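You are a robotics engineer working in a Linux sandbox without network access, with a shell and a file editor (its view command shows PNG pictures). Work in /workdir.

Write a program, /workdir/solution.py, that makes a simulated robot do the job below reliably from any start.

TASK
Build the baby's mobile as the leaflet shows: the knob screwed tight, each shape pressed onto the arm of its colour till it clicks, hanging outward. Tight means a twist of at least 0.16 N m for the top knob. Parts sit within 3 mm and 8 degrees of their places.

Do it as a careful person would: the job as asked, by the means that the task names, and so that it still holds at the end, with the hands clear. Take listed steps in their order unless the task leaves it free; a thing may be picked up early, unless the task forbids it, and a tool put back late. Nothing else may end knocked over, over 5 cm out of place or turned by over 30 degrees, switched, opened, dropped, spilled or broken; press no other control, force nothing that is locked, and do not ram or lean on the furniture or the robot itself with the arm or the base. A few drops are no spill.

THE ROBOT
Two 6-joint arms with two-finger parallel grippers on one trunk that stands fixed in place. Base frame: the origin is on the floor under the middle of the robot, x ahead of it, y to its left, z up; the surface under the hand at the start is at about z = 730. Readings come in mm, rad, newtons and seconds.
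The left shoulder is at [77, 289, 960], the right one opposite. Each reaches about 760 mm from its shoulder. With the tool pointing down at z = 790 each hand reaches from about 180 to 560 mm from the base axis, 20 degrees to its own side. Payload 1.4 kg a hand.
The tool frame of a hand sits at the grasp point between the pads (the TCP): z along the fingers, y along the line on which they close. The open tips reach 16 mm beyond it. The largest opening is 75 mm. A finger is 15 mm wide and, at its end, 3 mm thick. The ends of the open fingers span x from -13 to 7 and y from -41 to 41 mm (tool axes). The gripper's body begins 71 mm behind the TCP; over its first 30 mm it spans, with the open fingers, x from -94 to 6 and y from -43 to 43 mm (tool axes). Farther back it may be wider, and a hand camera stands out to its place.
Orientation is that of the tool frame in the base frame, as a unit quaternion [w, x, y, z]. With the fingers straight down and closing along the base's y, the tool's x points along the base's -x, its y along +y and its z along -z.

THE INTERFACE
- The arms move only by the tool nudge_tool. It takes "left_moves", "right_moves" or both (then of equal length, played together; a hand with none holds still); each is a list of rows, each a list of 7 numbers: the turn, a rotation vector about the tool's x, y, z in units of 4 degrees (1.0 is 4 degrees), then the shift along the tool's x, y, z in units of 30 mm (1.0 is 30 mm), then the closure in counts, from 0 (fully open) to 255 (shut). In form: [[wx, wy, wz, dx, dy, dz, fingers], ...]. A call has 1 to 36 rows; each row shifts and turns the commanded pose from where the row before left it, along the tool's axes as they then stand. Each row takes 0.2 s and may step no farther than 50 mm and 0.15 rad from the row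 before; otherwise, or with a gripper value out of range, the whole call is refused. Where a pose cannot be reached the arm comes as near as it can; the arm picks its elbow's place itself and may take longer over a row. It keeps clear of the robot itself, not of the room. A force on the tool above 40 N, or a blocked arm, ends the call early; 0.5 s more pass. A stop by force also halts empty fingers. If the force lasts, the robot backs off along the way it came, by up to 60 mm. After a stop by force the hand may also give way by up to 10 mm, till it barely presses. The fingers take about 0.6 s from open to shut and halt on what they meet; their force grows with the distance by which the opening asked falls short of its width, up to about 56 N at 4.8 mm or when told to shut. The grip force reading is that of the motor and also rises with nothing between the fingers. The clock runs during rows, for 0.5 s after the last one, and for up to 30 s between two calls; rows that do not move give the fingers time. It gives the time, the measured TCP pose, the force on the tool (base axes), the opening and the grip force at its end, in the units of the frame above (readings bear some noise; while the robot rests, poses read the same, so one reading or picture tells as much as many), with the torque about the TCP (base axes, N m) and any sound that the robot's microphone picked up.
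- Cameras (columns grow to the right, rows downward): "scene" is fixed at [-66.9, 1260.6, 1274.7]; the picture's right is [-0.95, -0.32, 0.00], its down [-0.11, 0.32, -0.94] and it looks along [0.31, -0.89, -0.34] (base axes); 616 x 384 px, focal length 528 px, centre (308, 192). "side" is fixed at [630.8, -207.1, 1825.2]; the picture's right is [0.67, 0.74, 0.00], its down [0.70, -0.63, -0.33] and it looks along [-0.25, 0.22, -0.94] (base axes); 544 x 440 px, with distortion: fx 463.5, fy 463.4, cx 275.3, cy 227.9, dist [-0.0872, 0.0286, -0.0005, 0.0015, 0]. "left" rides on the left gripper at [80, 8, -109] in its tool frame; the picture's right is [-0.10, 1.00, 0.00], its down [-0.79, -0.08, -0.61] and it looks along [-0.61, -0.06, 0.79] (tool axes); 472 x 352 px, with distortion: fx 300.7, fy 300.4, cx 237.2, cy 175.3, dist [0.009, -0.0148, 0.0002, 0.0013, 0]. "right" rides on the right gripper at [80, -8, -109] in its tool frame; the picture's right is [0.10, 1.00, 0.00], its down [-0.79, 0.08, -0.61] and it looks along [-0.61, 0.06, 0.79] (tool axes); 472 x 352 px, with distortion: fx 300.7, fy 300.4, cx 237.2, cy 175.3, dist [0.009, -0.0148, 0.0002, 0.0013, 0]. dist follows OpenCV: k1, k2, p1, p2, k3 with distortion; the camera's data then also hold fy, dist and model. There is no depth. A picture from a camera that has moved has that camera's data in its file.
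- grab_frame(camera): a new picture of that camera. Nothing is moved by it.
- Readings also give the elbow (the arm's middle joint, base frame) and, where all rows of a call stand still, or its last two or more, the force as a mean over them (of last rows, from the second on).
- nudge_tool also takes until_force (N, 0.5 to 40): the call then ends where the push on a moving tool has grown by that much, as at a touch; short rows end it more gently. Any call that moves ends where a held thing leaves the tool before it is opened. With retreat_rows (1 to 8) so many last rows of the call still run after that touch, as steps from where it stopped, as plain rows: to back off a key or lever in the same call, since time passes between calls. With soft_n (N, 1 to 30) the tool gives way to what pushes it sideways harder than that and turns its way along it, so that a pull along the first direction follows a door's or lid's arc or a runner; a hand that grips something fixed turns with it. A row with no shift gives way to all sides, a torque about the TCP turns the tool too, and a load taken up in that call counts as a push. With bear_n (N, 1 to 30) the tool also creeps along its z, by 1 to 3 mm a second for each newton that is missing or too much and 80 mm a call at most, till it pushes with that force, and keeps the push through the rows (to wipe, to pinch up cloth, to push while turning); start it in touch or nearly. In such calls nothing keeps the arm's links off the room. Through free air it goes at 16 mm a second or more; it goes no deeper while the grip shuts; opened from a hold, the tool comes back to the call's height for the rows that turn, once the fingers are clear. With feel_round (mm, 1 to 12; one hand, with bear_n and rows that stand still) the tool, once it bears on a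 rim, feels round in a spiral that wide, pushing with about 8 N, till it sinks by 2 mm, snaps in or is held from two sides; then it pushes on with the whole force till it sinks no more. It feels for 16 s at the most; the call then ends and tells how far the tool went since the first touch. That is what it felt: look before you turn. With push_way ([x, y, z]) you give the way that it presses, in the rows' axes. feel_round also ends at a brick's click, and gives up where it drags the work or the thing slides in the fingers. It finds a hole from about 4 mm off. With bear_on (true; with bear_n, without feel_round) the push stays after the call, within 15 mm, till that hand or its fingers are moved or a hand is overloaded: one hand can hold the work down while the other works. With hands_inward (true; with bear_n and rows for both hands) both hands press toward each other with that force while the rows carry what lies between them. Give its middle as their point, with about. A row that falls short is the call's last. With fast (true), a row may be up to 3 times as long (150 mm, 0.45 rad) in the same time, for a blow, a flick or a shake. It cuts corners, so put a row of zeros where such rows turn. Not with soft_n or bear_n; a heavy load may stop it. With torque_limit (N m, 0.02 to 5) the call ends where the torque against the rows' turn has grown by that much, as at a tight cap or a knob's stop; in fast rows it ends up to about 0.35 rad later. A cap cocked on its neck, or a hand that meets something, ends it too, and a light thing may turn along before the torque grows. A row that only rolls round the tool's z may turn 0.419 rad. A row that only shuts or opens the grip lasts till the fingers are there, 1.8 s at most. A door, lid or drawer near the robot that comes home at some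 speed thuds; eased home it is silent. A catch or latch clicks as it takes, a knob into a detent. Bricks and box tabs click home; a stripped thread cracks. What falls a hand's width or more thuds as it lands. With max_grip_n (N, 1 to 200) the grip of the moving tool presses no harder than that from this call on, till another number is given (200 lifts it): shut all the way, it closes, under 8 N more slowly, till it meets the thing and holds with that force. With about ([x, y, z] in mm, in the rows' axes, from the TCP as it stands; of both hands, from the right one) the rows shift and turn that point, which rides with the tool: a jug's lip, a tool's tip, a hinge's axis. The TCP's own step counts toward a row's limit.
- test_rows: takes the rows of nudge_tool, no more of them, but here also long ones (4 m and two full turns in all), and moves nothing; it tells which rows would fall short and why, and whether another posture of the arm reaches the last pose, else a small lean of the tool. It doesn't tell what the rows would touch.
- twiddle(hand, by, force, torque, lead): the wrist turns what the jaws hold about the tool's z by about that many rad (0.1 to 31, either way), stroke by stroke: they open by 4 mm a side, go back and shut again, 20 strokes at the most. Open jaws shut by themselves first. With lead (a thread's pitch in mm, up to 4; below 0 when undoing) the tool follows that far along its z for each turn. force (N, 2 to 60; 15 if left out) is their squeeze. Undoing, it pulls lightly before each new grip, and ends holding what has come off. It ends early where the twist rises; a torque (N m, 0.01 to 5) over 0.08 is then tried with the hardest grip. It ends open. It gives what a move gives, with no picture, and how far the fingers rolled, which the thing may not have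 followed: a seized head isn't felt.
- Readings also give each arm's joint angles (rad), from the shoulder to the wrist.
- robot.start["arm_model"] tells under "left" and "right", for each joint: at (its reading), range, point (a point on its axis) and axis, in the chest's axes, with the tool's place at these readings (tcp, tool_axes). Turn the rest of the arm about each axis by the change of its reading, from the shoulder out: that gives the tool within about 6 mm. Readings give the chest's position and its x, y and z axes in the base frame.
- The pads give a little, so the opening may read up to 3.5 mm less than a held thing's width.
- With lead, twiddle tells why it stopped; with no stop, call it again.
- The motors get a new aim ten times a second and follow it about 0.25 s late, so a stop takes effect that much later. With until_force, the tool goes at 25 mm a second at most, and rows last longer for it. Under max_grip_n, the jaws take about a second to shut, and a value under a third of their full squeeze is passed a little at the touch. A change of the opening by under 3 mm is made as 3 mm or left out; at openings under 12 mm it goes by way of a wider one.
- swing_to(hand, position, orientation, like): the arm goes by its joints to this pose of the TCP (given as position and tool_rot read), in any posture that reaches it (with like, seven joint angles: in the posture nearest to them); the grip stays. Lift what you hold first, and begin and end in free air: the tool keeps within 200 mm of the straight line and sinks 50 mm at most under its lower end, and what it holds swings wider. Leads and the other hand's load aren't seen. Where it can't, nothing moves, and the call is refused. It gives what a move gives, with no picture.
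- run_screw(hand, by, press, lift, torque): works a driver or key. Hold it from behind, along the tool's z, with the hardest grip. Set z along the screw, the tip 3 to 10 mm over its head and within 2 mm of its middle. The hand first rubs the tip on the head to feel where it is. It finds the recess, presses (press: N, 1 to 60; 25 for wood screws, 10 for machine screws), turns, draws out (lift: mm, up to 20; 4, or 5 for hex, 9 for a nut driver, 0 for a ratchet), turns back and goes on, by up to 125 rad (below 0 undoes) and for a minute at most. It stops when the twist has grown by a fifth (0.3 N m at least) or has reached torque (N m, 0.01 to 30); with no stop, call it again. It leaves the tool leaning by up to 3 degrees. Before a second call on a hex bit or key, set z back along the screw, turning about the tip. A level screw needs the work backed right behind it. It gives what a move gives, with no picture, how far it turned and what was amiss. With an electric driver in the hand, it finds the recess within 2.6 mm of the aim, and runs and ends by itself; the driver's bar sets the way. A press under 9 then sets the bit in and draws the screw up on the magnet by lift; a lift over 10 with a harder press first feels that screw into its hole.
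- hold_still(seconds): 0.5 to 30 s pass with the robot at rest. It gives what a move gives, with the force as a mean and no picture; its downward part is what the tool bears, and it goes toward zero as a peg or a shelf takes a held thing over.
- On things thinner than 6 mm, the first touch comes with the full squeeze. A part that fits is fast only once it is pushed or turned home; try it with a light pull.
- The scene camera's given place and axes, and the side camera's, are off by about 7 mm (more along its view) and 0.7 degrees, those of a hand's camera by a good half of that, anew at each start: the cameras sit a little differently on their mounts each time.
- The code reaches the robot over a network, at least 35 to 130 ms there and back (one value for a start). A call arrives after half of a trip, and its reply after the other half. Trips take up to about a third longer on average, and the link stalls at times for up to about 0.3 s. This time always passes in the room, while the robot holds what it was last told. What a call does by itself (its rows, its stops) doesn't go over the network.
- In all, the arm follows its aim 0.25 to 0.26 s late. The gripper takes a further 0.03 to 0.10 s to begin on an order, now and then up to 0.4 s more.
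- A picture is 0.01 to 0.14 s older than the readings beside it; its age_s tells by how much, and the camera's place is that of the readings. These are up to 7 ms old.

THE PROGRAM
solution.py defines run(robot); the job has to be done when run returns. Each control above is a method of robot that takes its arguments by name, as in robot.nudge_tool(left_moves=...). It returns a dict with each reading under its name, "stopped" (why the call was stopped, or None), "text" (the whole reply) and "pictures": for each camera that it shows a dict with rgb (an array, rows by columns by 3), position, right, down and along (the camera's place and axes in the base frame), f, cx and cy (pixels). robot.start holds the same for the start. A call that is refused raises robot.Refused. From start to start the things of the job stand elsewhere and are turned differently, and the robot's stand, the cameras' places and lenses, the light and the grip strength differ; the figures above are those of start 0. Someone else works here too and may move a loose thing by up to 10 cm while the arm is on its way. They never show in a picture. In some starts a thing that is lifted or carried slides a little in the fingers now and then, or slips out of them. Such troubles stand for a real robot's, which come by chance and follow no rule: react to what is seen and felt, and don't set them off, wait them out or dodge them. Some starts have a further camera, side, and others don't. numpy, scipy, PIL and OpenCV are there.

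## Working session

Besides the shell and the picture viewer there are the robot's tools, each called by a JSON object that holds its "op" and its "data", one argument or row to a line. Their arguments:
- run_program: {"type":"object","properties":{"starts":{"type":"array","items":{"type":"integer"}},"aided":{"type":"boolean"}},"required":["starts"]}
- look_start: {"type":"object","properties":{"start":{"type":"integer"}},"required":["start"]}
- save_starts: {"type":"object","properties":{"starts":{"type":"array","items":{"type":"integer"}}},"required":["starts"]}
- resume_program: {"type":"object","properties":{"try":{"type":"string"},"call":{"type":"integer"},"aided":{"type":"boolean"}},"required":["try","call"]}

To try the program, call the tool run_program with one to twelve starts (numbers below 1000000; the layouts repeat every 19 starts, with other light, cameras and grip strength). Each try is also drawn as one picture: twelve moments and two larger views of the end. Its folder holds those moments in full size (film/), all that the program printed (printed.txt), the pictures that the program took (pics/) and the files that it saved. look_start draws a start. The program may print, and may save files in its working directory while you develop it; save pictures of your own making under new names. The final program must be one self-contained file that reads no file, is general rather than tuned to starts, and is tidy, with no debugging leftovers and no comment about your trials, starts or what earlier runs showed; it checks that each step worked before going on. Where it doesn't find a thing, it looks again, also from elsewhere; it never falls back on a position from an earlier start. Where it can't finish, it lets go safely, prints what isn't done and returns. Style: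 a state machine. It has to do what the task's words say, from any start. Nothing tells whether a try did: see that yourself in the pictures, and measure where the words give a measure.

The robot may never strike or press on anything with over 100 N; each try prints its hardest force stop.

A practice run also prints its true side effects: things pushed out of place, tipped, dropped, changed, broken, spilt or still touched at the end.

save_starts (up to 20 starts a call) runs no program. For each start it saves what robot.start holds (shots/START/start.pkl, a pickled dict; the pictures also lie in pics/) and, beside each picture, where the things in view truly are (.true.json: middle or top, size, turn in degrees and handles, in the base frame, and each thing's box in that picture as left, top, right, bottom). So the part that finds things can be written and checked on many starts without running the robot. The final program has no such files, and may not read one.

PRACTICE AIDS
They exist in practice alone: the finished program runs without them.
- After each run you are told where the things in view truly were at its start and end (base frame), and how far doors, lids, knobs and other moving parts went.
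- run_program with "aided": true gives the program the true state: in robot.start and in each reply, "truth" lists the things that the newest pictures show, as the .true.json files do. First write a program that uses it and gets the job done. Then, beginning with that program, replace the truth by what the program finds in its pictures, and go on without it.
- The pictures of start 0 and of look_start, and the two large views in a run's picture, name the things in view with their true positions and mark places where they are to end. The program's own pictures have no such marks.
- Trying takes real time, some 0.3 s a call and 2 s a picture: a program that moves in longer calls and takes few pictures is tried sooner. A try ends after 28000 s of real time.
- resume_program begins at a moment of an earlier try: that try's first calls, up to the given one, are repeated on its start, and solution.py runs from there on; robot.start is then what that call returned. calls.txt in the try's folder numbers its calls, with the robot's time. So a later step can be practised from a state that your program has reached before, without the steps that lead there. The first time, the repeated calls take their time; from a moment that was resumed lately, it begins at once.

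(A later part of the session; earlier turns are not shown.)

View /workdir/v/a.png

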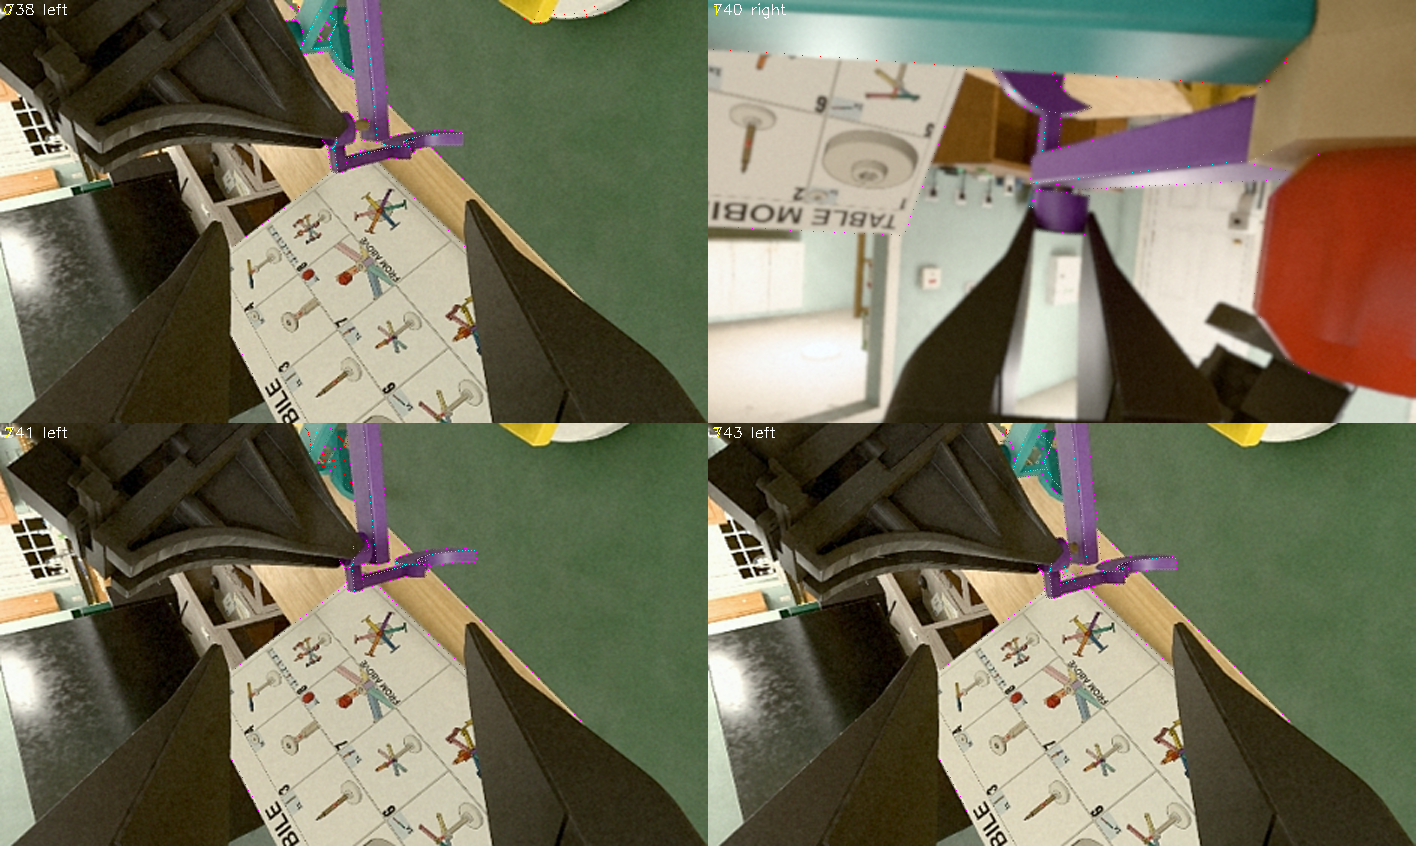

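```bash
cd /workdir && python3 - <<'EOF'
exec(open('dev/ed.py').read())
sub('''        """Seeks a thing near its place, supposing that an entry of the world's state has shifted as cov says."""
        slope = self.world.relative_slope(self.camera, name)[:, self.world.slot[key]]
        match = self.compare(name, slope @ cov @ slope.T)
        if not convincing(match, 0.7) or match.surprise > 16:
            return False
        self.world.loosen(key, cov)
        if self.world.loose(key):
            self.world.sure.discard(key)
        self.take(name, match)
        return True
''','''        """Seeks a thing near its place, supposing that an entry of the world's state has shifted as cov says.

        The things that would have shifted with it have to go on fitting the picture.
        """
        world, slot = self.world, self.world.slot[key]
        slope = world.relative_slope(self.camera, name)[:, slot]
        match = self.compare(name, slope @ cov @ slope.T)
        if not convincing(match, 0.7) or match.surprise > 16:
            return False
        before = copy.deepcopy((world.__dict__, self.matches))
        fellows = [other for other in self.matches if other in world and world.slope(other)[:, slot].any()]
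        world.loosen(key, cov)
        self.take(name, match)
        for other in fellows:
            self.take(other, self.matches[other])
        log('recapture', name, key, [round(self.strain(other)) for other in [name, *fellows]])
        if fellows and max(map(self.strain, [name, *fellows])) > 100:
            world.__dict__, self.matches = before
            return False
        if world.loose(key):
            world.sure.discard(key)
        return True

    def strain(self, name):
        """How badly the world's pose of a thing agrees with its match: about 100 for a pixel all round."""
        away = between(self.matches[name].pose, self.world.relative(self.camera, name))
        return away @ self.matches[name].information @ away
''')
sub('''        """Refines a known thing's pose, and seeks it again if it has moved. Notes it as missed if it ought to show."""
        world, match = self.world, self.compare(name) if self.in_view(name) > 0.08 else None
        if match is None:
            return
        loose = world.loose(name)
''','''        """Refines a known thing's pose. If a part ought to show there but doesn't, gives the match that has failed."""
        world, match = self.world, self.compare(name) if self.in_view(name) > 0.08 else None
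        if match is None:
            return None
        loose = world.loose(name)
''')
sub('''        elif name in PARTS and match.share > 0.25 and match.length > 70:
            found = loose and match.support < 0.85 and self.find(name)
            if not (found or any(self.recapture(name, *each) for each in self.suspects(name))):
                self.missed[name] = match
''','''        elif name in PARTS and match.share > 0.25 and match.length > 70:
            glaring = world.built_in(name) and match.support > 0.92 and match.surprise < 8
            return None if glaring else match
        return None
''')
sub('''        """Follows these things, the board and the surest first."""
        for name in sorted(names, key=lambda name: (name != "board", np.trace(self.world.doubt(self.camera, name)))):
            self.follow(name)
''','''        """Follows these things, the board and the surest first. Then seeks those that have moved, or notes them as missed."""
        names = sorted(names, key=lambda name: (name != "board", np.trace(self.world.doubt(self.camera, name))))
        for name in [name for name in names if self.follow(name)]:
            match = self.follow(name)
            found = match is None or (self.world.loose(name) and match.support < 0.85 and self.find(name))
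            if not (found or any(self.recapture(name, *each) for each in self.suspects(name))):
                self.missed[name] = match
''')
EOF
grep -n "\.follow(" src/*; cat src/f_plan.py | sed -n 1,330p
```

```text
src/e_vis.py:519:        for name in [name for name in names if self.follow(name)]:
src/e_vis.py:520:            match = self.follow(name)
# ---------------------------------------------------------------------------------------------------------------------
# Keeping clear

STAND = np.array([-300.0, -460.0, 790.0]), np.array([165.0, 460.0, 858.0])
LEVERS = np.array([700, 700, 520, 320, 260, 170])  # how far a joint may move any point of the arm, for each rad
POLE = np.array([(-44.0, 0.0, z) for z in range(880, 1300, 45)]), np.full(10, 46.0)
FAR, HEAP_RADIUS, SHOULDER_RADIUS, BODY_MARGIN = 60.0, 110.0, 62.0, 8.0


class Pieces:
    """A union of convex pieces, each given by its corners."""

    def __init__(self, pieces):
        planes = [np.unique(ConvexHull(corners).equations.round(3), axis=0) for corners in pieces]
        self.corners, self.planes = np.concatenate(pieces), np.concatenate(planes)
        self.starts = np.cumsum([0] + [len(each) for each in planes[:-1]])

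    def distance(self, points):
        return np.maximum.reduceat(self.planes[:, :3] @ points.T + self.planes[:, 3:], self.starts).min(0)


def build_gripper():
    sections = finger_sections(0, 1)
    sections[-1][:, 2] = FINGER_REACH
    root = np.concatenate([sections[0], sections[0] - (0, 0, 14), sections[1]])
    finger = Pieces([np.concatenate(sections[2:]), np.concatenate(sections[1:3]) - (3, 0, 0), root])
    camera = put(frame((66, 0, -114), LEFT * 38 * DEGREE), box(-13, 13, -19, 19, -13, 13))
    body = [box(-95, 7, -44, 44, -109, -70), put(shift(-44), cylinder(31, -200, -90, 8)), camera,
            box(-20, 66, -12, 12, -126, -110)]
    return finger, Pieces([solid[0] for solid in body])


FINGER_PIECES, BODY_PIECES = build_gripper()


def finger_distance(points, opening):
    """How far points of the tool frame are from the fingers."""
    return FINGER_PIECES.distance(np.column_stack([points[:, 0], np.abs(points[:, 1]) - opening / 2, points[:, 2]]))


def gripper_distance(points, opening):
    return np.minimum(finger_distance(points, opening), BODY_PIECES.distance(points) - BODY_MARGIN)


def gripper_corners(opening):
    finger = FINGER_PIECES.corners + (0, opening / 2, 0)
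    return np.concatenate([finger, finger * (1, -1, 1), BODY_PIECES.corners])


GRIPPER_BALLS = np.array([(0, 18, 8, 22), (0, -18, 8, 22), (-15, 0, -35, 40), (-44, 0, -85, 62), (-44, 0, -165, 52),
                          (66, 0, -114, 34)], float)
CAMERA_BALL = np.array([70.0, 0, -116, 42])  # the robot keeps this much room between its camera and itself


def link_balls(points, axes, sign):
    """Centres of balls that cover an arm from its shoulder to its wrist, and their radii."""
    lines = [np.linspace(points[k], points[k + 1], count, endpoint=False) for k, count in ((1, 5), (2, 6), (3, 2))]
    centres = np.vstack(lines + [points[4], points[4] + 55 * sign * axes[4]])
    return centres, np.array([55.0] * 9 + [48.0] * 2 + [42.0] * 4)


def arms_gap(world, joints):
    """Roughly how far the two arms are apart, each at the readings given for its side."""
    balls = []
    for side, sign in SIDES.items():
        points, axes, tool = world.chain(side, joints[side])
        links = np.column_stack(link_balls(points, axes, sign))
        balls.append(np.vstack([links, np.column_stack([carried(tool, GRIPPER_BALLS[:, :3]), GRIPPER_BALLS[:, 3]])]))
    return (norm(balls[0][:, None, :3] - balls[1][:, :3], axis=2) - balls[0][:, 3:] - balls[1][:, 3]).min()


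class Obstacles:
    """All that one arm has to keep clear of, with what it holds; poses may put things elsewhere, or nowhere."""

    def __init__(self, world, side, poses=None, other_arm=True):
        self.world, self.side = world, side
        poses = {name: world.pose(name) for name in world.things()} | (poses or {})
        clouds, balls = [np.zeros((1, 3))], [POLE]
        for centre in world.clutter:
            room = [norm(world.middle(name) - centre) - 75 for name in PARTS if world.loose(name)]
            balls.append((centre[None], [min(room + [HEAP_RADIUS])]))
        for name, pose in poses.items():
            holder = world.parent[world.root(name)] if name in world else None
            if pose is not None and holder != side and (other_arm or holder is None):
                shell = MODELS[name].shell
                clouds.append(carried(pose, shell[shell[:, 2] > 1] if name == "board" else shell))
        held = [carried(world.relative(side, name), MODELS[name].shell[::len(MODELS[name].shell) // 250 + 1])
                for name in world.things() if world.parent[world.root(name)] == side]
        self.load = np.concatenate(held) if held else None
        if other_arm:
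            other = OTHER[side]
            points, axes, tool = world.chain(other, world.joints[other])
            clouds.append(carried(tool, gripper_model(round(world.opening[other])).shell))
            balls += [link_balls(points, axes, SIDES[other]),
                      (carried(tool, np.array([(66.0, 0, -114), (20, 0, -118), (-82, 0, -100)])), np.array([24.0, 20, 25]))]
        self.points = np.concatenate(clouds)
        self.tree = cKDTree(self.points)
        self.centres, self.radii = (np.concatenate(column) for column in zip(*balls))

    def off_ground(self, points):
        return points[:, 2] - self.world.ground(points)

    def off_fixed(self, points):
        """Distance from the robot's stand, from clutter and from the other arm's links."""
        stand = norm(np.maximum(np.maximum(STAND[0] - points, points - STAND[1]), 0), axis=1)
        return np.minimum(stand, (norm(points[:, None] - self.centres, axis=2) - self.radii).min(1))

    def roomy(self, tools):
        """A quick and rough test of many poses of the tool: whether the gripper may be clear there."""
        centres = (GRIPPER_BALLS[:, :3] @ tools[:, :3, :3].transpose(0, 2, 1) + tools[:, None, :3, 3]).reshape(-1, 3)
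        room = np.minimum(self.tree.query(centres, distance_upper_bound=70)[0], self.off_ground(centres))
        return (np.minimum(room, self.off_fixed(centres)).reshape(-1, len(GRIPPER_BALLS)) > GRIPPER_BALLS[:, 3]).all(1)

    def gaps(self, joints, opening, tool=None):
        """The least gaps of the gripper to the ground, of the gripper to things, of the rest of the arm and of its load."""
        points, axes, at_joints = self.world.chain(self.side, joints)
        tool = at_joints if tool is None else tool
        corners = carried(tool, gripper_corners(opening))
        near = carried(inverse(tool), self.points)
        near = near[(np.abs(near - (-8, 0, -92)) < np.array([92, 65, 108]) + FAR / 2 + BODY_MARGIN).all(1)]
        gripper = min(gripper_distance(near, opening).min(initial=FAR / 2),
                      (gripper_distance(carried(inverse(tool), self.centres), opening) - self.radii).min())
        centres, radii = link_balls(points, axes, SIDES[self.side])
        links = np.minimum(self.tree.query(centres, distance_upper_bound=120)[0], self.off_ground(centres))
        links = np.minimum(links, self.off_fixed(centres)) - radii
        shoulder = np.vstack([centres[:4], points[0] - 60 * UP])
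        own = gripper_distance(carried(inverse(tool), shoulder), opening).min() - SHOULDER_RADIUS
        camera = self.off_fixed(carried(tool, CAMERA_BALL[None, :3]))[0] - CAMERA_BALL[3]
        rest, load = min(links[1:].min(), self.off_fixed(corners).min(), own, camera), FAR
        if self.load is not None:
            held = carried(tool, self.load)
            load = min(self.tree.query(held, distance_upper_bound=FAR)[0].min(), self.off_ground(held).min(),
                       self.off_fixed(held).min(), norm(held[::5, None] - shoulder, axis=2).min() - SHOULDER_RADIUS)
        return np.array([self.off_ground(corners).min(), gripper, rest, load])

    def spare(self, joints, opening, margins):
        """By how much the gaps exceed these margins."""
        return (self.gaps(joints, opening) - margins).min() if leeway(joints) > -0.03 else -FAR

    def free(self, start, end, opening, margins):
        """Whether the joints can go straight from start to end."""
        length, done = LEVERS @ np.abs(end - start) + 1e-6, 0.0
        while done < length:
            spare = self.spare(start + (end - start) * done / length, opening, margins)
            if spare < 0:
                return False
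            done += 1.6 * (spare + max(2.0, 0.7 * margins.min()))
        return True

    def route(self, start, end, opening, margin=14.0):
        """Waypoints in joint space from start to end, or None. Two trees grow toward each other, then get pruned."""
        margins = np.minimum(margin, np.minimum(self.gaps(start, opening), self.gaps(end, opening)) - 1)
        if self.free(start, end, opening, margins):
            return [start, end]
        trees = [[[start]], [[end]]]
        for attempt in range(700):
            growing, other = trees[attempt % 2], trees[1 - attempt % 2]
            aim = start + (end - start) * RANDOM.uniform(-0.1, 1.1) + (0, -0.25, -0.1, 0.2, 0, 0)
            aim = np.clip(aim + RANDOM.normal(0, 0.15 + attempt % 260 / 400, 6), LOWEST + 0.05, HIGHEST - 0.05)
            branch = min(growing, key=lambda path: LEVERS @ np.abs(path[-1] - aim))
            for part in (1, 0.4, 0.15):
                tip = branch[-1] + part * (aim - branch[-1])
                if self.spare(tip, opening, margins) > 0 and self.free(tip, branch[-1], opening, margins):
                    growing.append(branch + [tip])
                    partner = min(other, key=lambda path: LEVERS @ np.abs(path[-1] - tip))
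                    if self.free(tip, partner[-1], opening, margins):
                        path = growing[-1] + partner[::-1]
                        return self.pruned(path if attempt % 2 == 0 else path[::-1], opening, margins)
                    break
        return None

    def pruned(self, path, opening, margins):
        for _ in range(2):
            fine = np.concatenate([np.linspace(a, b, 3, endpoint=False) for a, b in zip(path, path[1:])] + [path[-1:]])
            path, k = [fine[0]], 0
            while k < len(fine) - 1:
                k = next((j for j in range(len(fine) - 1, k + 1, -1) if self.free(fine[k], fine[j], opening, margins)), k + 1)
                path.append(fine[k])
            path = path[::-1]
        return path


# ---------------------------------------------------------------------------------------------------------------------
# Grasps

# A pinch is a frame with its y along the fingers' line. Only with a firm one can a part be put on its seat. Its skew
# tells how far the part lies toward the tip of one finger.
Pinch = namedtuple("Pinch", "pose width cost firm skew", defaults=(0.0, True, 0.0))
Grasps = namedtuple("Grasps", "tools widths points costs firm")
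FINGER_PLAY = 5.0  # how far each finger stands off a thing before and after it is gripped
# Where on the pads the pinched point may lie (x and z in the tool frame), and a cost.
PAD_POINTS = [(0, 7, 0), (0, 10, 0.1), (0.5, 12.5, 0.2), (3, 9, 0.3), (3, 12.5, 0.4), (-2.5, 12.5, 0.4)]


def kind(name):
    return "arm" if name in ARMS else "shape" if name in SHAPES else name


def plate_pinches(shape):
    """Pinches across a shape's plate whose width hardly changes if the fingers are a little off."""
    corners = np.array(plate_outline(shape))
    outline = np.linspace(corners, np.roll(corners, 1, 0), 20).reshape(-1, 2)
    outline = np.column_stack([np.full(len(outline), PLATE_X), outline])
    for azimuth in range(0, 360, 15):
        pose = frame(outline.mean(0)) @ spin(AHEAD, azimuth)
        _, along, aside = carried(inverse(pose), outline).T
        for offset in (0, -4, 4, -8, 8):
            bands = [along[np.abs(aside - offset - error) < 6.5] for error in (-2.5, 0, 2.5)]
            before, (low, high), after = np.array([(band.min(), band.max()) for band in bands])
            if np.abs(after - before).max() < 2.2:
                for tilt in (0, -12, 12):
                    middle = pose @ shift(0, (low + high) / 2, offset) @ spin(UP, tilt)
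                    yield Pinch(middle, high - low + abs(tilt) / 30, 0.5 + abs(tilt) / 60, False, abs(tilt) * (high - low) / 115)
                break


def pinches_of(name):
    def level(point, azimuths, *rest):
        return [Pinch(frame(point) @ spin(UP, azimuth - 90), *rest) for azimuth in azimuths]

    if name == "mast":
        return [pinch for z in (70, 95, 120, 145) for width, start, cost in ((20.1, 0, 0), (23.2, 30, 0.3))
                for pinch in level((0, 0, z), range(start, 360, 60), width, cost + abs(z - 95) / 80)]
    if name in ARMS:
        bar = [pinch for x in (34, -34, 60, -60, 85, -85)
               for pinch in level((x, 0, 6), (90, 270), 17.8, abs(x) / 85, abs(x) < 40)]
        return level((0, 0, 6), (60, 120, 240, 300), 32.4) + bar
    if name in SHAPES:
        cap = [pinch for turn in (0, -20, 20, -40, 40) for pinch in level((0, 0, 9), (90 + turn, 270 + turn), 18, abs(turn) / 60)]
        ends = [Pinch(shift(z=CAP_HEIGHT / 2) @ spin(AHEAD, turn), CAP_HEIGHT, 0.5, False) for turn in (-90, 90)]
        stem = [pinch for z in (0, -10, -20) for turn, width in ((0, 5.6), (-22, 7.6), (22, 7.6))
                for pinch in level((PLATE_X, 0, z), (90 + turn, 270 + turn), width, 0.5 + abs(turn) / 30, False)]
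        return cap + ends + stem + list(plate_pinches(name))
    height, width = {"foot": (36, 44.4), "disc": (5.5, 52), "knob": (12, 29.2)}[name]
    return level((0, 0, height), range(0, 360, 15), width)


def off_bar(name, tool, width):
    """How far the fingers that hold a shape stay from the bar under its cap, which would take the push meant for it."""
    edges = np.array([(x, y, 0) for x in range(-30, 11, 2) for y in (-9, 9)] + [(10, y, 0) for y in range(-8, 9, 2)])
    return finger_distance(carried(inverse(tool), edges), width - 3).min() if name in SHAPES else FAR


@lru_cache(maxsize=None)
def grasps_of(name):
    """The tool's poses in the part's frame at which only the pads touch it."""
    shell, found = MODELS[name].shell[::2], []
    for pinch in pinches_of(name):
        for pitch in range(0, 360, 10):
            for x, z, pad_cost in PAD_POINTS if pinch.firm else ((0, 10, 0), (0.5, 13, 0.15), (0.5, 15.5, 0.6)):
                tool = pinch.pose @ spin(LEFT, pitch) @ shift(-x, 0, pinch.skew - z)
                near = carried(inverse(tool), shell)
                if BODY_PIECES.distance(near[::3]).min() > 6 and all(
                        finger_distance(near, pinch.width + extra).min() > 0.3 for extra in (1.6, 2 * FINGER_PLAY)):
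                    firm = pinch.firm and off_bar(name, tool, pinch.width) > 2.8
                    found.append((tool, pinch.width, pinch.pose[:3, 3], pinch.cost + pad_cost, firm))
    return Grasps(*(np.array(column) for column in zip(*found)))


def posture_cost(joints):
    """Grows as the joints near their limits; infinite beyond them."""
    room = leeway(joints)
    return np.where(room > 0.05, 0.08 / np.maximum(room, 0.05), np.inf)


def tilt_cost(name, tools, seated):
    """How little these poses of the tool suit a part that lies about, or one that is on its seat."""
    lean = np.arccos(np.clip(-tools[:, 2, 2], -1, 1))
    if name == "knob" and seated:
        # A lean toward the camera's side brings the wrist near the thread's axis, which allows long strokes.
        return np.where((tools[:, 2, 0] < 0.01) & (lean < 0.8), 2 * np.abs(lean - 0.35), np.inf)
    return lean ** 2 * (0.15 if seated and kind(name) in ("mast", "shape") else 0.7)


# ---------------------------------------------------------------------------------------------------------------------
# Where the parts go

SIXTHS = [spin(UP, 60 * k) for k in range(6)]
STACK_TOP = MAST_SHOULDER + DISC_HEIGHT + 3 * ARM_HEIGHT
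THREAD_START = STUD_TOP - 4.5
LIFT = 35.0
# A part's pose on its parent, and how far above that it first meets the guide and is clear of all.
Seat = namedtuple("Seat", "parent pose entry rise")
Place = namedtuple("Place", "pose rise seat", defaults=(LIFT, None))


def seats_of(world, name):
    if name == "mast":
        return [Seat("foot", shift(z=BOSS_TOP - SOCKET_DEPTH) @ turn, SOCKET_DEPTH, SOCKET_DEPTH + 15) for turn in SIXTHS]
    if name == "knob":
        return [Seat("mast", shift(z=THREAD_START) @ spin(UP, yaw), 4.5, 16) for yaw in range(0, 360, 45)]
    if name in SHAPES:
        arm = next(arm for arm in ARMS if SHAPES[name] in ARMS[arm])
        return [Seat(arm, spin(UP, 180 * ARMS[arm].index(SHAPES[name])) @ shift(PIN_RADIUS, 0, BAR_TOP), PIN_TOP - BAR_TOP, 22)]
    height, turns = MAST_SHOULDER, SIXTHS
    if name in ARMS:
        level = list(ARMS).index(name)
        height += DISC_HEIGHT + level * ARM_HEIGHT
        if level:
            turns = [SIXTHS[(round(yaw_of(world.value[list(ARMS)[0]]) / 60) + level) % 6]]
    return [Seat("mast", shift(z=height) @ turn, SPIGOT_TOP - height, STUD_TOP - height + 12) for turn in turns]


def goals_of(world, name):
    return [Place(world.pose(seat.parent) @ seat.pose, seat.rise, seat) for seat in seats_of(world, name)]


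CELL = 5.0
FLOOR_PLAN = np.stack(np.meshgrid(np.arange(100, 900, CELL), np.arange(-800, 800, CELL), [BOARD_Z], indexing="ij"), -1)[:, :, 0]


def off_edge(world, points):
    """How far inside the board's edge points lie."""
    return (BOARD_HALF - np.abs(carried(inverse(world.pose("board")), points)[..., :2])).min(-1)


def off_things(world, names, points):
    """How far points are from these things, as seen from above."""
    shells = [carried(world.pose(name), MODELS[name].shell) for name in names if name in world]
    shells = np.concatenate([shell[shell[:, 2] > BOARD_Z + 1] if name == "board" else shell
                             for name, shell in zip(names, shells)] + [np.zeros((1, 3))])
    return cKDTree(shells[:, :2]).query(points[..., :2], distance_upper_bound=300)[0]


def crowding(world, name, sites):
    """By how much a loose part is too near each site: for the foot to stand there, or for a hand to take the part."""
    reach = {"mast": 0, "disc": 110}.get(name, 175)
    distance = norm((sites - world.pose(name)[:3, 3])[..., :2], axis=-1)
    return np.maximum(FOOT_RADIUS + 14 - off_things(world, [name], sites), reach - distance)
```

```bash
cd /workdir && sed -n 330,556p src/f_plan.py; cat dev/y11.py
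```

```text
def choose_site(world):
    """A place for the foot that both hands reach well, and from which few parts have to be cleared."""
    sites = FLOOR_PLAN[(FLOOR_PLAN[..., 0] >= 315) & (off_edge(world, FLOOR_PLAN) > FOOT_RADIUS - 10)]
    left, right = (norm((sites - shoulder)[:, :2], axis=1) for shoulder in SHOULDERS.values())
    cost = 1.5 * np.maximum(0, left - 355) + np.maximum(0, right - 420)
    cost += 3 * np.maximum(0, 175 - off_things(world, ["board"], sites))
    for name in PARTS[1:]:
        if name in world:
            too_near = crowding(world, name, sites)
            cost += 100 * (too_near > -4) + 0.3 * np.clip(too_near + 25, 0, 25)
    return sites[cost.argmin()]


def resting_places(world, name, site, rests, count=200):
    """Some poses in which a part can be put down on the board, each with a cost that grows as it gets hemmed in."""
    others = [other for other in world.things() if world.root(other) != name]
    room = np.minimum(off_things(world, others, FLOOR_PLAN), 30 + 3 * (off_edge(world, FLOOR_PLAN) - 12))
    room = np.minimum(room, norm((FLOOR_PLAN - site)[..., :2], axis=-1) - (FOOT_RADIUS if name == "mast" else 140))
    spots = FLOOR_PLAN[::3, ::3][(room[::3, ::3] > 20) & (FLOOR_PLAN[::3, ::3, 0] > 230)]
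    model, found = MODELS[name], []
    for rest in [rest for rest in rests if not lies_oddly(name, rest)] or rests:
        centre = carried(rest, model.mass_centre)
        change = 0.6 * (rest[2, :3] @ world.pose(name)[2, :3] < 0.9 and name != "mast")
        for yaw in range(0, 360, 20) if centre[2] < 25 or len(rests) == 1 else ():
            pose = spin(UP, yaw) @ shift(-centre[0], -centre[1]) @ rest
            cells = ((spots[:, None] + carried(pose, model.cloud[:60]) - FLOOR_PLAN[0, 0])[..., :2] / CELL).round().astype(int)
            least = room[cells[..., 0].clip(0, len(room) - 1), cells[..., 1].clip(0, room.shape[1] - 1)].min(1)
            for k in np.flatnonzero(least > 13):
                cost = change + 14 / min(least[k], 60) + norm(spots[k, :2] - (350, 0)) / 900
                found.append((cost + RANDOM.uniform(0, 1.5), cost, spots[k], pose))
    return [(cost, Place(frame(spot) @ pose)) for _, cost, spot, pose in sorted(found, key=lambda entry: entry[0])[:count]]


# ---------------------------------------------------------------------------------------------------------------------
# Choosing a hand and a grasp

Transfer = namedtuple("Transfer", "side grasp width point firm goal cost")
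BACK_OFF = 45.0  # how far along its fingers a hand comes in to a grasp, and leaves it
KNOB_BACK_OFF = BACK_OFF / 2
GRASP_GAPS = np.array([0.3, 1.5, 8, -FAR])
SWAYS = [spin(axis, degrees) for axis in (AHEAD, LEFT) for degrees in (-6, 6)]  # what the hand may have to follow
DETOUR_COST = 1.5
STROKE_STEP = 7.5  # degrees
PAD = np.array([-1.0, 0, 8])  # the middle of the pads in the tool frame


class Planner:
    """Plans how a part gets from where it is to one of some places. If it is held, its grasp is the only one.

    With squeeze, the hand passes that many mm nearer to other things than it usually does.
    """

    def __init__(self, world, name, held_by=None, shunned=(), squeeze=0.0):
        self.world, self.name, self.start = world, name, Place(world.pose(name))
        self.grasps, self.sides, self.margins = grasps_of(name), list(SIDES), GRASP_GAPS - (0, squeeze, squeeze, 0)
        if held_by:
            tool = inverse(world.value[name])
            only = tool, held_by.width, held_by.point, 0.0, held_by.firm and off_bar(name, tool, held_by.width) > 0.7
            self.grasps = Grasps(*(np.array([entry]) for entry in only))
            self.start, self.sides, self.margins = None, [held_by.side], GRASP_GAPS - 1.5
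        gone = dict.fromkeys([name] + world.children(name))
        self.obstacles = {side: Obstacles(world, side, gone, other_arm=False) for side in self.sides}
        self.extras = {side: self.grasps.costs + sum(self.likeness(earlier) for earlier in shunned if earlier.side == side)
                       for side in self.sides}
        self.known = {}

    def likeness(self, transfer):
        return np.exp(-(norm(self.grasps.tools[:, :3, :3] - transfer.grasp[:3, :3], axis=(1, 2)) / 0.6) ** 2)

    def costs(self, side, place):
        """For each grasp, how awkward it is at a place, by the arm's reach and the ground, till clear tells more."""
        if place is None:
            return np.zeros(1)
        key = side, place.pose.tobytes()
            tools = place.pose @ self.grasps.tools
            lowest = (tools[:, 2, :3] @ gripper_corners(0).T).min(1) + tools[:, 2, 3]
            lowest -= np.abs(tools[:, 2, 1]) * (self.grasps.widths / 2 + FINGER_PLAY)
            above = lowest - self.world.ground(carried(place.pose, MODELS[self.name].cloud[:60])).max()
            cost = np.select([above > 1.6, above > 0.3, above > -10], [0, 0.2, 1], np.inf)
            cost += tilt_cost(self.name, tools, place.seat) + np.where(self.grasps.firm | (not place.seat), 0, np.inf)
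            tools = tools[np.isfinite(cost)]
            ways = [tools, shift(z=place.rise + 5) @ tools, tools @ shift(z=-BACK_OFF)]
            if self.name == "knob" and place.seat:
                ways += [turned(tools, spin(UP, -degrees), place.pose[:3, 3]) for degrees in (45, 90)]
            cost[np.isfinite(cost)] += posture_cost(self.world.rough_joints(side, np.stack(ways))).max(0)
            self.known[key] = cost, set()
        return self.known[key][0]

    def clear(self, side, place, k):
        """Whether a grasp's cost is final. If not, it is raised as the hand is hemmed in there, on its way in or up."""
        costs = self.costs(side, place)
        if place is None or k in self.known[side, place.pose.tobytes()][1]:
            return True
        self.known[side, place.pose.tobytes()][1].add(k)
        tool, opening = place.pose @ self.grasps.tools[k], self.grasps.widths[k] + 2 * FINGER_PLAY
        ways = [way for part in (1, 0.3, 0.65) for way in (tool @ shift(z=-part * BACK_OFF), shift(z=part * place.rise) @ tool)]
        least = FAR
        if place.seat and self.name in SHAPES and not self.can_press(side, tool, opening):
            costs[k] = np.inf
            return False
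        for each in [tool] + ways:
            gaps = self.obstacles[side].gaps(self.world.rough_joints(side, each), opening, each) - self.margins
            if not gaps.min() >= 0:
                costs[k] = np.inf
                return False
            least = min(least, gaps[1], gaps[2])
        swayed = np.array([place.pose @ sway @ self.grasps.tools[k] for sway in SWAYS])
        cramped = leeway(self.world.rough_joints(side, np.stack([swayed, swayed @ shift(z=-BACK_OFF)]))).min() < 0
        costs[k] += max(0, 1 - least / 4) + 1.5 * cramped
        return least >= 4 and not cramped

    def can_press(self, side, tool, opening):
        """Whether the robot accepts the command with which the tool presses down firmly at this pose."""
        joints = self.world.rough_joints(side, tool)
        joints = joints + self.world.give(side, joints, -20 * UP)
        return leeway(joints) > 0.03 and self.obstacles[side].gaps(joints, opening)[2] > self.margins[2] - 5

    def estimate(self, start, goals):
        """The best transfer as far as is known: its cost, hand, goal and grasp."""
        options = [(self.extras[side] + self.costs(side, start) + self.costs(side, goal), side, goal)
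                   for side in self.sides for goal in goals]
        costs, side, goal = min(options, key=lambda option: option[0].min())
        return costs.min(), side, goal, costs.argmin()

    def transfer(self, start, goals, dearest=np.inf):
        while True:
            cost, side, goal, k = self.estimate(start, goals)
            if cost >= dearest:
                return None
            if self.clear(side, start, k) and self.clear(side, goal, k):
                tool, width, point, _, firm = (column[k] for column in self.grasps)
                return Transfer(side, tool, width, point, firm, goal, cost)

    def detour(self, rests, goals, dearest=np.inf):
        """The transfer to the resting place from which the part goes on best, or, with no goals, to the best one."""
        def bound(cost, place):
            return cost + self.estimate(self.start, [place])[0] + (self.estimate(place, goals)[0] if goals else 0)

        queue = sorted(((bound(*rest), k) for k, rest in enumerate(rests)), reverse=True)
        best = None
        for _ in range(150):
            if not queue or queue[-1][0] >= dearest - 0.2:
                break
            k = queue.pop()[1]
            cost, place = rests[k]
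            first = bound(cost, place) < dearest and self.transfer(self.start, [place], dearest - cost)
            second = first and goals and self.transfer(place, goals, dearest - cost - first.cost)
            if second or (first and not goals):
                dearest = cost + first.cost + (second.cost if second else 0)
                best = first._replace(cost=dearest)
        return best

    def as_held(self):
        """The pose in which a held part, turned as it is, has come down to the plane z = 0, or its fingers have."""
        pose, corners = self.world.pose(self.name), gripper_corners(self.grasps.widths[0] + 2 * FINGER_PLAY)
        points = np.concatenate([MODELS[self.name].verts, carried(self.grasps.tools[0], corners)])
        return shift(z=1 - carried(pose, points)[:, 2].min()) @ pose

    def plan(self, goals, site):
        """The next transfer on the way to one of the goals, or None. With no goals, the part is just put aside."""
        direct = self.transfer(self.start, goals) if goals else None
        if (goals and self.name == "foot") or (direct and (self.start is None or direct.cost < 4)):
            return direct
        rests = resting_places(self.world, self.name, site, MODELS[self.name].rests())
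        if self.start is None:
            return self.detour(rests, []) or self.detour(resting_places(self.world, self.name, site, [self.as_held()]), [])
        return self.detour(rests, goals, direct.cost - DETOUR_COST if direct else np.inf) or direct


def moved_foot(world, pose):
    """The world as it would be with the foot, and all that is on it, at another pose."""
    trial = copy.copy(world)
    trial.value = world.value | {"foot": pose}
    return trial


def plan_shapes(world, names, shunned):
    """How far to turn the mobile first, and the shape and transfer that come next; None if there is no way.

    It is only ever turned clockwise, as the other way would undo its knob.
    """
    def plans(turn, names, dearest):
        trial, found = moved_foot(world, world.pose("foot") @ spin(UP, -turn)), {}
        for name in names:
            planner, goals = Planner(trial, name, shunned=shunned[name]), goals_of(trial, name)
            found[name] = planner.transfer(planner.start, goals, dearest) if dearest else planner.plan(goals, site)
        return {name: plan for name, plan in found.items() if plan}

    site = world.pose("foot")[:3, 3]
    for some, dearest, step in [(names, 2.0, 20), (names, 3.5, 20)] + [([name], None, 60) for name in names]:
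        options = [plans(0, some, dearest)]
        if not options[0]:
            options += [plans(turn, some, dearest) for turn in range(step, 360, step)]
        worth = np.array([sum(1 / (1 + plan.cost) for plan in option.values()) for option in options])
        # A turn that suits its neighbours too is safe from a few degrees of error.
        worth = np.where(worth > 0, 2 * worth + np.roll(worth, 1) + np.roll(worth, -1), 0)
        k = np.argmax(worth * np.linspace(1, 0.75, len(worth)))
        if options[k]:
            return step * k, *min(options[k].items(), key=lambda item: item[1].cost)
    return None


def stroke_from(world, side, axis, tool, degrees, back_off, least=0.04):
    """The tool's poses as it turns clockwise about a frame's z, by these degrees or as far as the arm can follow.

    From each of them the hand can back off by some mm, and its joints keep the least leeway.
    """
    angles = STROKE_STEP * np.arange(round(degrees / STROKE_STEP) + 1)
    tools = axis @ np.array([spin(UP, -angle) for angle in angles]) @ inverse(axis) @ tool
    joints = world.rough_joints(side, np.stack([tools, tools @ shift(z=-back_off)]))
    smooth = np.abs(np.diff(joints[0], axis=0, prepend=joints[0, :1])).max(1) < 0.35
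    return tools[np.cumprod((leeway(joints[0]) > least + 0.03) & (leeway(joints[1]) > least) & smooth) > 0]


def plan_stroke(world, centre, degrees):
    """The hand that gets farthest in a stroke about a frame's z, and its pose with the pads on the frame's origin."""
    options = []
    for side, lean, azimuth in product(SIDES, (0, 10, 20, 30), range(0, 360, 10)):
        tool = centre @ spin(UP, azimuth) @ spin(LEFT, 180 - lean) @ frame(-PAD)
        stroke = stroke_from(world, side, centre, tool, degrees, KNOB_BACK_OFF, 0.09)
        if len(stroke):
            room = leeway(world.rough_joints(side, stroke)).min(initial=0.5)
            options.append((len(stroke) - abs(lean - 15) / 20 + 4 * room, side, tool))
    return max(options, key=lambda option: option[0])[1:] if options else (None, None)
j=job_of('046_start70',873);j.cell.robot=None;t=time.time()
w=j.world
for _ in range(7):
    try:
        s=j.choose()
    except Setback as e:
        print('setback',e,j.part);break
    print(s,j.part,j.turn_left,time.time()-t)
    if s==State.TURN: w.value['foot']=w.value['foot']@spin(UP,-j.turn_left); continue
    if s!=State.PICK: break
    print('   ',j.plan.side,j.plan.cost,j.plan.goal.seat is not None,j.plan.width,j.plan.goal.pose[:3,3].round(),j.plan.goal.pose[2,:3].round(2))
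    if j.plan.goal.seat: w.add(j.part,j.plan.goal.seat.parent,j.plan.goal.seat.pose,spread(.3,.3,1,1));w.sure.add(j.part)
    else: w.add(j.part,None,j.plan.goal.pose,spread(1,1,1,1));w.sure.add(j.part)
```

```bash
cd /workdir && python3 - <<'EOF'
exec(open('dev/ed.py').read())
sub('''def plan_shapes(world, names, shunned):
''','''def shut_in(world, name, site):
    """Whether no hand will get at a loose part once the mobile stands at the site, built up to that part."""
    trial = copy.deepcopy(world)
    trial.add("foot", None, frame(site), PLAY)
    for earlier in [part for part in PARTS[1:PARTS.index(name)] if part not in SHAPES]:
        seat = seats_of(trial, earlier)[0]
        trial.add(earlier, seat.parent, seat.pose, PLAY)
    planner = Planner(trial, name)
    return planner.transfer(planner.start, [None]) is None


def plan_shapes(world, names, shunned):
''')
sub('''        """Clears the foot's site, then brings the foot there."""
        world = self.world
        for self.part in PARTS[1:]:
            if crowding(world, self.part, self.site) > 0:
''','''        """Clears the foot's site, and fetches the parts that the mobile would shut in. Then brings the foot there."""
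        world = self.world
        for self.part in PARTS[1:]:
            if crowding(world, self.part, self.site) > 0 or shut_in(world, self.part, self.site):
''')
EOF
./mk.py; cat dev/r.sh; cat dev/two.sh; cat dev/p3.py | head -40; grep -n "^PARTS\|^SHAPES\|^ARMS" src/*
```

```text
#!/bin/bash
# r.sh script args : run dev script on top of the sources
cd /workdir; f=$1; shift; t=/tmp/t_$(basename $f)_$$.py; cat src/[a-z]_*.py dev/wrap.py dev/dbg.py $f > $t; OMP_NUM_THREADS=1 OPENBLAS_NUM_THREADS=1 python3 $t "$@"
#!/bin/bash
# two.sh script args... : splits the args over two processes
f=$1; shift; n=$(( ($# + 1) / 2 )); cd /workdir
dev/r.sh $f "${@:1:$n}" > /tmp/two_a.log 2>&1 & dev/r.sh $f "${@:$((n+1))}" > /tmp/two_b.log 2>&1; wait; cat /tmp/two_a.log /tmp/two_b.log
exec(open('dev/plib.py').read())
from collections import defaultdict
c=spread(1,1,1,1)
def do(w,n,p,out,t):
    s=w.pose(n);lean=lambda T:np.degrees(np.arccos(-(T@p.grasp)[2,2]))
    out.append(f"{n[:4]}{'' if p.goal.seat else '>(%.0f,%.0f)'%tuple(p.goal.pose[:2,3])}:{p.side[0]}{p.cost:.1f}/{lean(s):.0f}/{lean(p.goal.pose):.0f}"+('' if time.time()-t<8 else f'[{time.time()-t:.0f}s]'))
    if p.goal.seat: w.add(n,p.goal.seat.parent,p.goal.seat.pose if n!='knob' else shift(z=STACK_TOP),c)
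    else: w.add(n,None,p.goal.pose,c)
def move(w,n,site,goals_of,out):
    for hop in range(3):
        t=time.time();goals=goals_of();p=Planner(w,n).plan(goals,site)
        if p is None: out.append(f'{n[:6]}:FAIL');return False
        do(w,n,p,out,t)
        if p.goal.seat is not None or n=='foot' or not goals: return True
for L in map(int,sys.argv[1:]):
    w=world_of(L);site=choose_site(w);out=[]
    for n in PARTS[1:]:
        if n in w and crowding(w,n,site)>0: move(w,n,site,lambda:[],out)
    move(w,'foot',site,lambda:[Place(frame(site)@spin(UP,30*k)) for k in range(12)],out)
    for n in PARTS[1:7]:
        if n not in w or not move(w,n,site,lambda:goals_of(w,n),out):
            if n not in w: out.append(n[:4]+':?')
            s=seats_of(w,n)[0];w.add(n,s.parent,s.pose,c)
    out.append('\n    ')
    for _ in range(14):
        left=[n for n in SHAPES if n in w and w.parent[n] is None]
        if not left: break
        t=time.time();r=plan_shapes(w,left,defaultdict(list))
        if r is None: out.append(f'FAIL{left}');break
        if r[0]: out.append(f'T{r[0]}');w.value['foot']=w.value['foot']@spin(UP,-r[0])
        do(w,r[1],r[2],out,t)
    print(L,site[:2],' '.join(out),flush=True)
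src/c_mesh.py:155:ARMS = {"yellow/blue arm": ("yellow", "blue", 180), "pink/teal arm": ("pink", "teal", 240),
src/c_mesh.py:157:SHAPES = {"cloud": "blue", "fish": "teal", "moon": "purple", "star": "yellow", "heart": "pink", "sun": "orange"}
src/c_mesh.py:158:PARTS = ["foot", "mast", "disc", *ARMS, "knob", *SHAPES]
```

```bash
cd /workdir && cat > dev/z1.py <<'EOF'
exec(open('dev/plib.py').read())
for L in map(int,sys.argv[1:]):
    w=world_of(L);site=choose_site(w);t=time.time();out=[]
    for n in PARTS[1:]:
        if n in w:
            c=crowding(w,n,site)>0
            if c: out.append(n[:5]+':crowd')
            elif shut_in(w,n,site):
                pl=Planner(w,n);now=pl.transfer(pl.start,[None]) is not None
                out.append(f"{n[:5]}:SHUT{w.pose(n)[:2,3].round()}{'' if now else '(now too)'}")
    print(L,site[:2],'foot off %.0f'%norm(w.pose('foot')[:3,3]-site),' '.join(out),'%.0fs'%(time.time()-t),flush=True)
EOF
dev/two.sh dev/z1.py $(seq 0 18)
```

```text
0 [315.  50.] foot off 227 mast:crowd disc:SHUT[565. 301.](now too) 16s
1 [315.  50.] foot off 134 mast:crowd 1s
2 [315.  15.] foot off 259 mast:crowd star:SHUT[ 595. -396.](now too) 1s
3 [315.  70.] foot off 216 mast:crowd disc:SHUT[586. 325.](now too) 3s
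4 [315.  50.] foot off 165 mast:crowd 1s
5 [315.  50.] foot off 97 mast:crowd 1s
6 [315. -55.] foot off 205 mast:crowd 1s
7 [315.  50.] foot off 234 mast:crowd disc:SHUT[536. 182.](now too) 4s
8 [315.  60.] foot off 333 pink/:crowd orang:crowd 3s
9 [315. -55.] foot off 156 mast:crowd disc:SHUT[526. 245.](now too) moon:crowd 3s
10 [315.  50.] foot off 212 mast:crowd disc:SHUT[579. 151.](now too) 15s
11 [315.  50.] foot off 224 mast:crowd 0s
12 [375. -40.] foot off 183 disc:SHUT[539.   7.](now too) 5s
13 [370.  85.] foot off 137  2s
14 [315.  50.] foot off 154 mast:crowd 1s
15 [315.  70.] foot off 169 mast:crowd disc:SHUT[744. 344.](now too) 1s
16 [360.  35.] foot off 208 knob:crowd 0s
17 [315.  30.] foot off 202 mast:SHUT[612. -67.](now too) 1s
18 [350.  80.] foot off 164 mast:crowd 1s
```

```bash
cd /workdir && grep -n "== \|setback\|no grasp" runs/047_start85/log.txt | head -24 | cut -c1-140; cat dev/y1.py; ls runs/047_start85 | head -20; grep -n "def job_of" -A14 dev/dbg.py
```

```text
1:[0 0s] == SURVEY None real 0 cpu 0
14:[34 48s] == CHOOSE None real 44 cpu 6
15:[34 48s] == LOCATE foot real 44 cpu 6
17:[36 52s] == CHOOSE foot real 50 cpu 7
18:[36 52s] == LOCATE mast real 50 cpu 7
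20:[38 56s] == CHOOSE mast real 53 cpu 7
21:[38 56s] == LOCATE disc real 53 cpu 7
23:[40 60s] == CHOOSE disc real 57 cpu 7
24:[40 60s] == LOCATE yellow/blue arm real 57 cpu 7
26:[42 62s] == CHOOSE yellow/blue arm real 60 cpu 8
27:[42 62s] == LOCATE pink/teal arm real 60 cpu 8
29:[44 65s] == CHOOSE pink/teal arm real 63 cpu 9
30:[44 65s] == LOCATE cloud real 63 cpu 9
32:[46 70s] == CHOOSE cloud real 68 cpu 10
33:[46 70s] == LOCATE fish real 68 cpu 10
35:[48 74s] == CHOOSE fish real 72 cpu 10
36:[48 74s] == PICK mast real 80 cpu 14 right cost 2.3 w 23 [425.  86.] lean 10/10
46:[59 98s] == CARRY mast real 98 cpu 15
48:[61 102s] == LAY mast real 103 cpu 15 right cost 0.1 w 23 [425.  86.] lean 9/10
52:[67 111s] == CHOOSE mast real 112 cpu 15
53:[67 111s] == LOCATE mast real 112 cpu 15
55:[70 120s] == CHOOSE mast real 118 cpu 16
56:[70 120s] == PICK moon real 122 cpu 19 right cost 0.9 w 18 [505. -67.] lean 10/10
68:[84 150s] == CARRY moon real 148 cpu 20
j=job_of(sys.argv[1],int(sys.argv[2]));w=j.world;name=sys.argv[3]
print('pose',w.pose(name)[:3].round(2).tolist(),'middle',w.middle(name).round(),'site',j.site,'foot',w.pose('foot')[:3,3].round())
p=Planner(w,name);G=p.grasps
for side in SIDES:
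  tools=p.start.pose@G.tools
  jo=w.rough_joints(side,tools);lw=leeway(jo)
  c=p.costs(side,p.start);print(side,len(tools),'reach',(lw>0).sum(),(lw>0.05).sum(),'finite',np.isfinite(c).sum())
  rows=[]
  for k in np.flatnonzero(lw>-0.02):
    op=G.widths[k]+2*FINGER_PLAY
    g=p.obstacles[side].gaps(jo[k],op,tools[k])
    if (g-GRASP_GAPS).min()>-25:
        ways=[way for part in (1,0.3,0.65) for way in (tools[k]@shift(z=-part*BACK_OFF),shift(z=part*LIFT)@tools[k])]
        gs=np.array([p.obstacles[side].gaps(w.rough_joints(side,e),op,e) for e in ways])
        rows.append((round(min((g-GRASP_GAPS).min(),(gs.min(0)-GRASP_GAPS).min()),1),k,G.widths[k].round(1),G.firm[k],np.degrees(np.arccos(-tools[k][2,2])).round(),lw[k].round(2),c[k].round(1),g[:3].round(1),gs.min(0)[:3].round(1),min(leeway(w.rough_joints(side,np.array(ways)))).round(2)))
  for r in sorted(rows,key=lambda r:-r[0])[:int(sys.argv[4]) if len(sys.argv)>4 else 8]: print('  ',*r)
calls.pkl
calls.txt
cks.pkl
film
film.png
log.txt
pics
pics.pkl
printed.txt
solution.py
34:def job_of(r,n):
35-    c=pickle.load(open(rundir(r)+'/cks.pkl','rb'));return loads(c[max(k for k in c if k<=n)])
36-def wrapped(d): return (d+180)%360-180
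```

```bash
cd /workdir && cat > dev/z2.py <<'EOF'
import glob
for r in sys.argv[1:]:
    L=open(rundir(r)+'/log.txt').read().split('\n')
    n=[int(l[1:].split()[0]) for l in L if '== PICK' in l][0]
    j=job_of(r,n);w=j.world;site=j.site;t=time.time();out=[]
    for n in PARTS[1:]:
        if n in w:
            c=crowding(w,n,site)>0
            if c: out.append(n[:5]+':crowd')
            elif shut_in(w,n,site):
                pl=Planner(w,n);now=pl.transfer(pl.start,[None]) is not None
                out.append(f"{n[:5]}:SHUT{w.pose(n)[:2,3].round()}{'' if now else '(now too)'}")
    print(r,site[:2],'foot off %.0f'%norm(w.pose('foot')[:3,3]-site),' '.join(out),'%.0fs'%(time.time()-t),flush=True)
EOF
dev/two.sh dev/z2.py $(ls runs | grep "^04[67]_")
```

```text
046_start56 [365. 110.] foot off 169 mast:crowd 15s
046_start57 [310.  45.] foot off 233 mast:crowd 1s
046_start58 [305.  45.] foot off 144 mast:crowd 1s
046_start59 [315.  15.] foot off 258 mast:crowd 1s
046_start60 [320.  70.] foot off 215 mast:crowd 2s
046_start61 [315.  50.] foot off 167 mast:crowd 1s
046_start62 [305.  45.] foot off 108 mast:crowd 1s
046_start65 [315.  55.] foot off 331 pink/:crowd orang:crowd 3s
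046_start66 [305. 130.] foot off 330 pink/:crowd orang:crowd 1s
046_start68 [305.  45.] foot off 230 mast:crowd 0s
046_start70 [305.  45.] foot off 188 mast:crowd 2s
046_start71 [305.  45.] foot off 159 mast:crowd 1s
047_start63 [315. -50.] foot off 219 mast:crowd 15s
047_start64 [315.  50.] foot off 236 mast:crowd 2s
047_start67 [315.  50.] foot off 221 mast:crowd 1s
047_start69 [380. -40.] foot off 183  3s
047_start72 [315.  75.] foot off 183 mast:crowd 2s
047_start73 [355.  35.] foot off 210 knob:crowd 1s
047_start74 [315.  25.] foot off 196 mast:crowd 1s
047_start75 [355. 100.] foot off 164 mast:crowd 1s
047_start77 [315.  50.] foot off 135 mast:crowd 1s
047_start85 [315. -60.] foot off 149 mast:crowd moon:crowd sun:SHUT[ 260. -282.] 2s
047_start89 [370.  90.] foot off 137  2s
047_start90 [315.  50.] foot off 160 mast:crowd 1s
```

```bash
cd /workdir && sed -i "1s/.*/j=job_of(sys.argv[1],int(sys.argv[2]));j.cell.robot=None;t=time.time();j.setbacks.clear()/" dev/y11.py && dev/r.sh dev/y11.py 047_start85 800 2>&1 | tail -8; dev/r.sh dev/y11.py 047_start85 48 2>&1 | tail -16;  grep -n "sun" runs/047_start85/log.txt | grep "==" | head -5
```

```text
State.PICK sun 0 25.127171516418457
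    right 3.4928020615943436 False 7.6 [408. 146. 748.] [ 0.96 -0.    0.29]
State.PICK sun 0 25.185990571975708
    left 0.9940095098670366 True 18.0 [222. -14. 950.] [ 0.01 -0.    1.  ]
State.TIGHTEN knob 0 25.186275959014893
State.PICK mast 0.0 3.560131072998047
    right 2.3059145994656767 False 23.2 [425.  86. 749.] [ 0.5  -0.87  0.  ]
State.PICK moon 0.0 11.838823795318604
    right 0.937812358342095 False 18.0 [505. -67. 762.] [-1.  0.  0.]
State.PICK sun 0.0 19.721802949905396
    left 3.2148646727874453 False 7.6 [498. 170. 748.] [ 0.96 -0.    0.29]
State.PICK foot 0.0 21.71030855178833
    right 0.2237341619987317 False 44.4 [315. -60. 739.] [0. 0. 1.]
State.PICK mast 0.0 21.851961612701416
    left 1.05388766453524 True 23.2 [315. -60. 751.] [0. 0. 1.]
State.PICK disc 0.0 21.962363481521606
    left 1.144177856681369 True 52 [315. -60. 911.] [0. 0. 1.]
State.PICK yellow/blue arm 0.0 22.10761570930481
    left 1.4041867489310782 True 17.8 [315. -60. 919.] [0. 0. 1.]
760:[796 1548s] == RECOVER sun real 2324 cpu 224
762:[798 1574s] == CHOOSE sun real 2341 cpu 224
763:[798 1574s] == LOCATE sun real 2341 cpu 224
765:[800 1579s] == CHOOSE sun real 2345 cpu 225
767:[800 1579s] == RECOVER sun real 2375 cpu 248
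```

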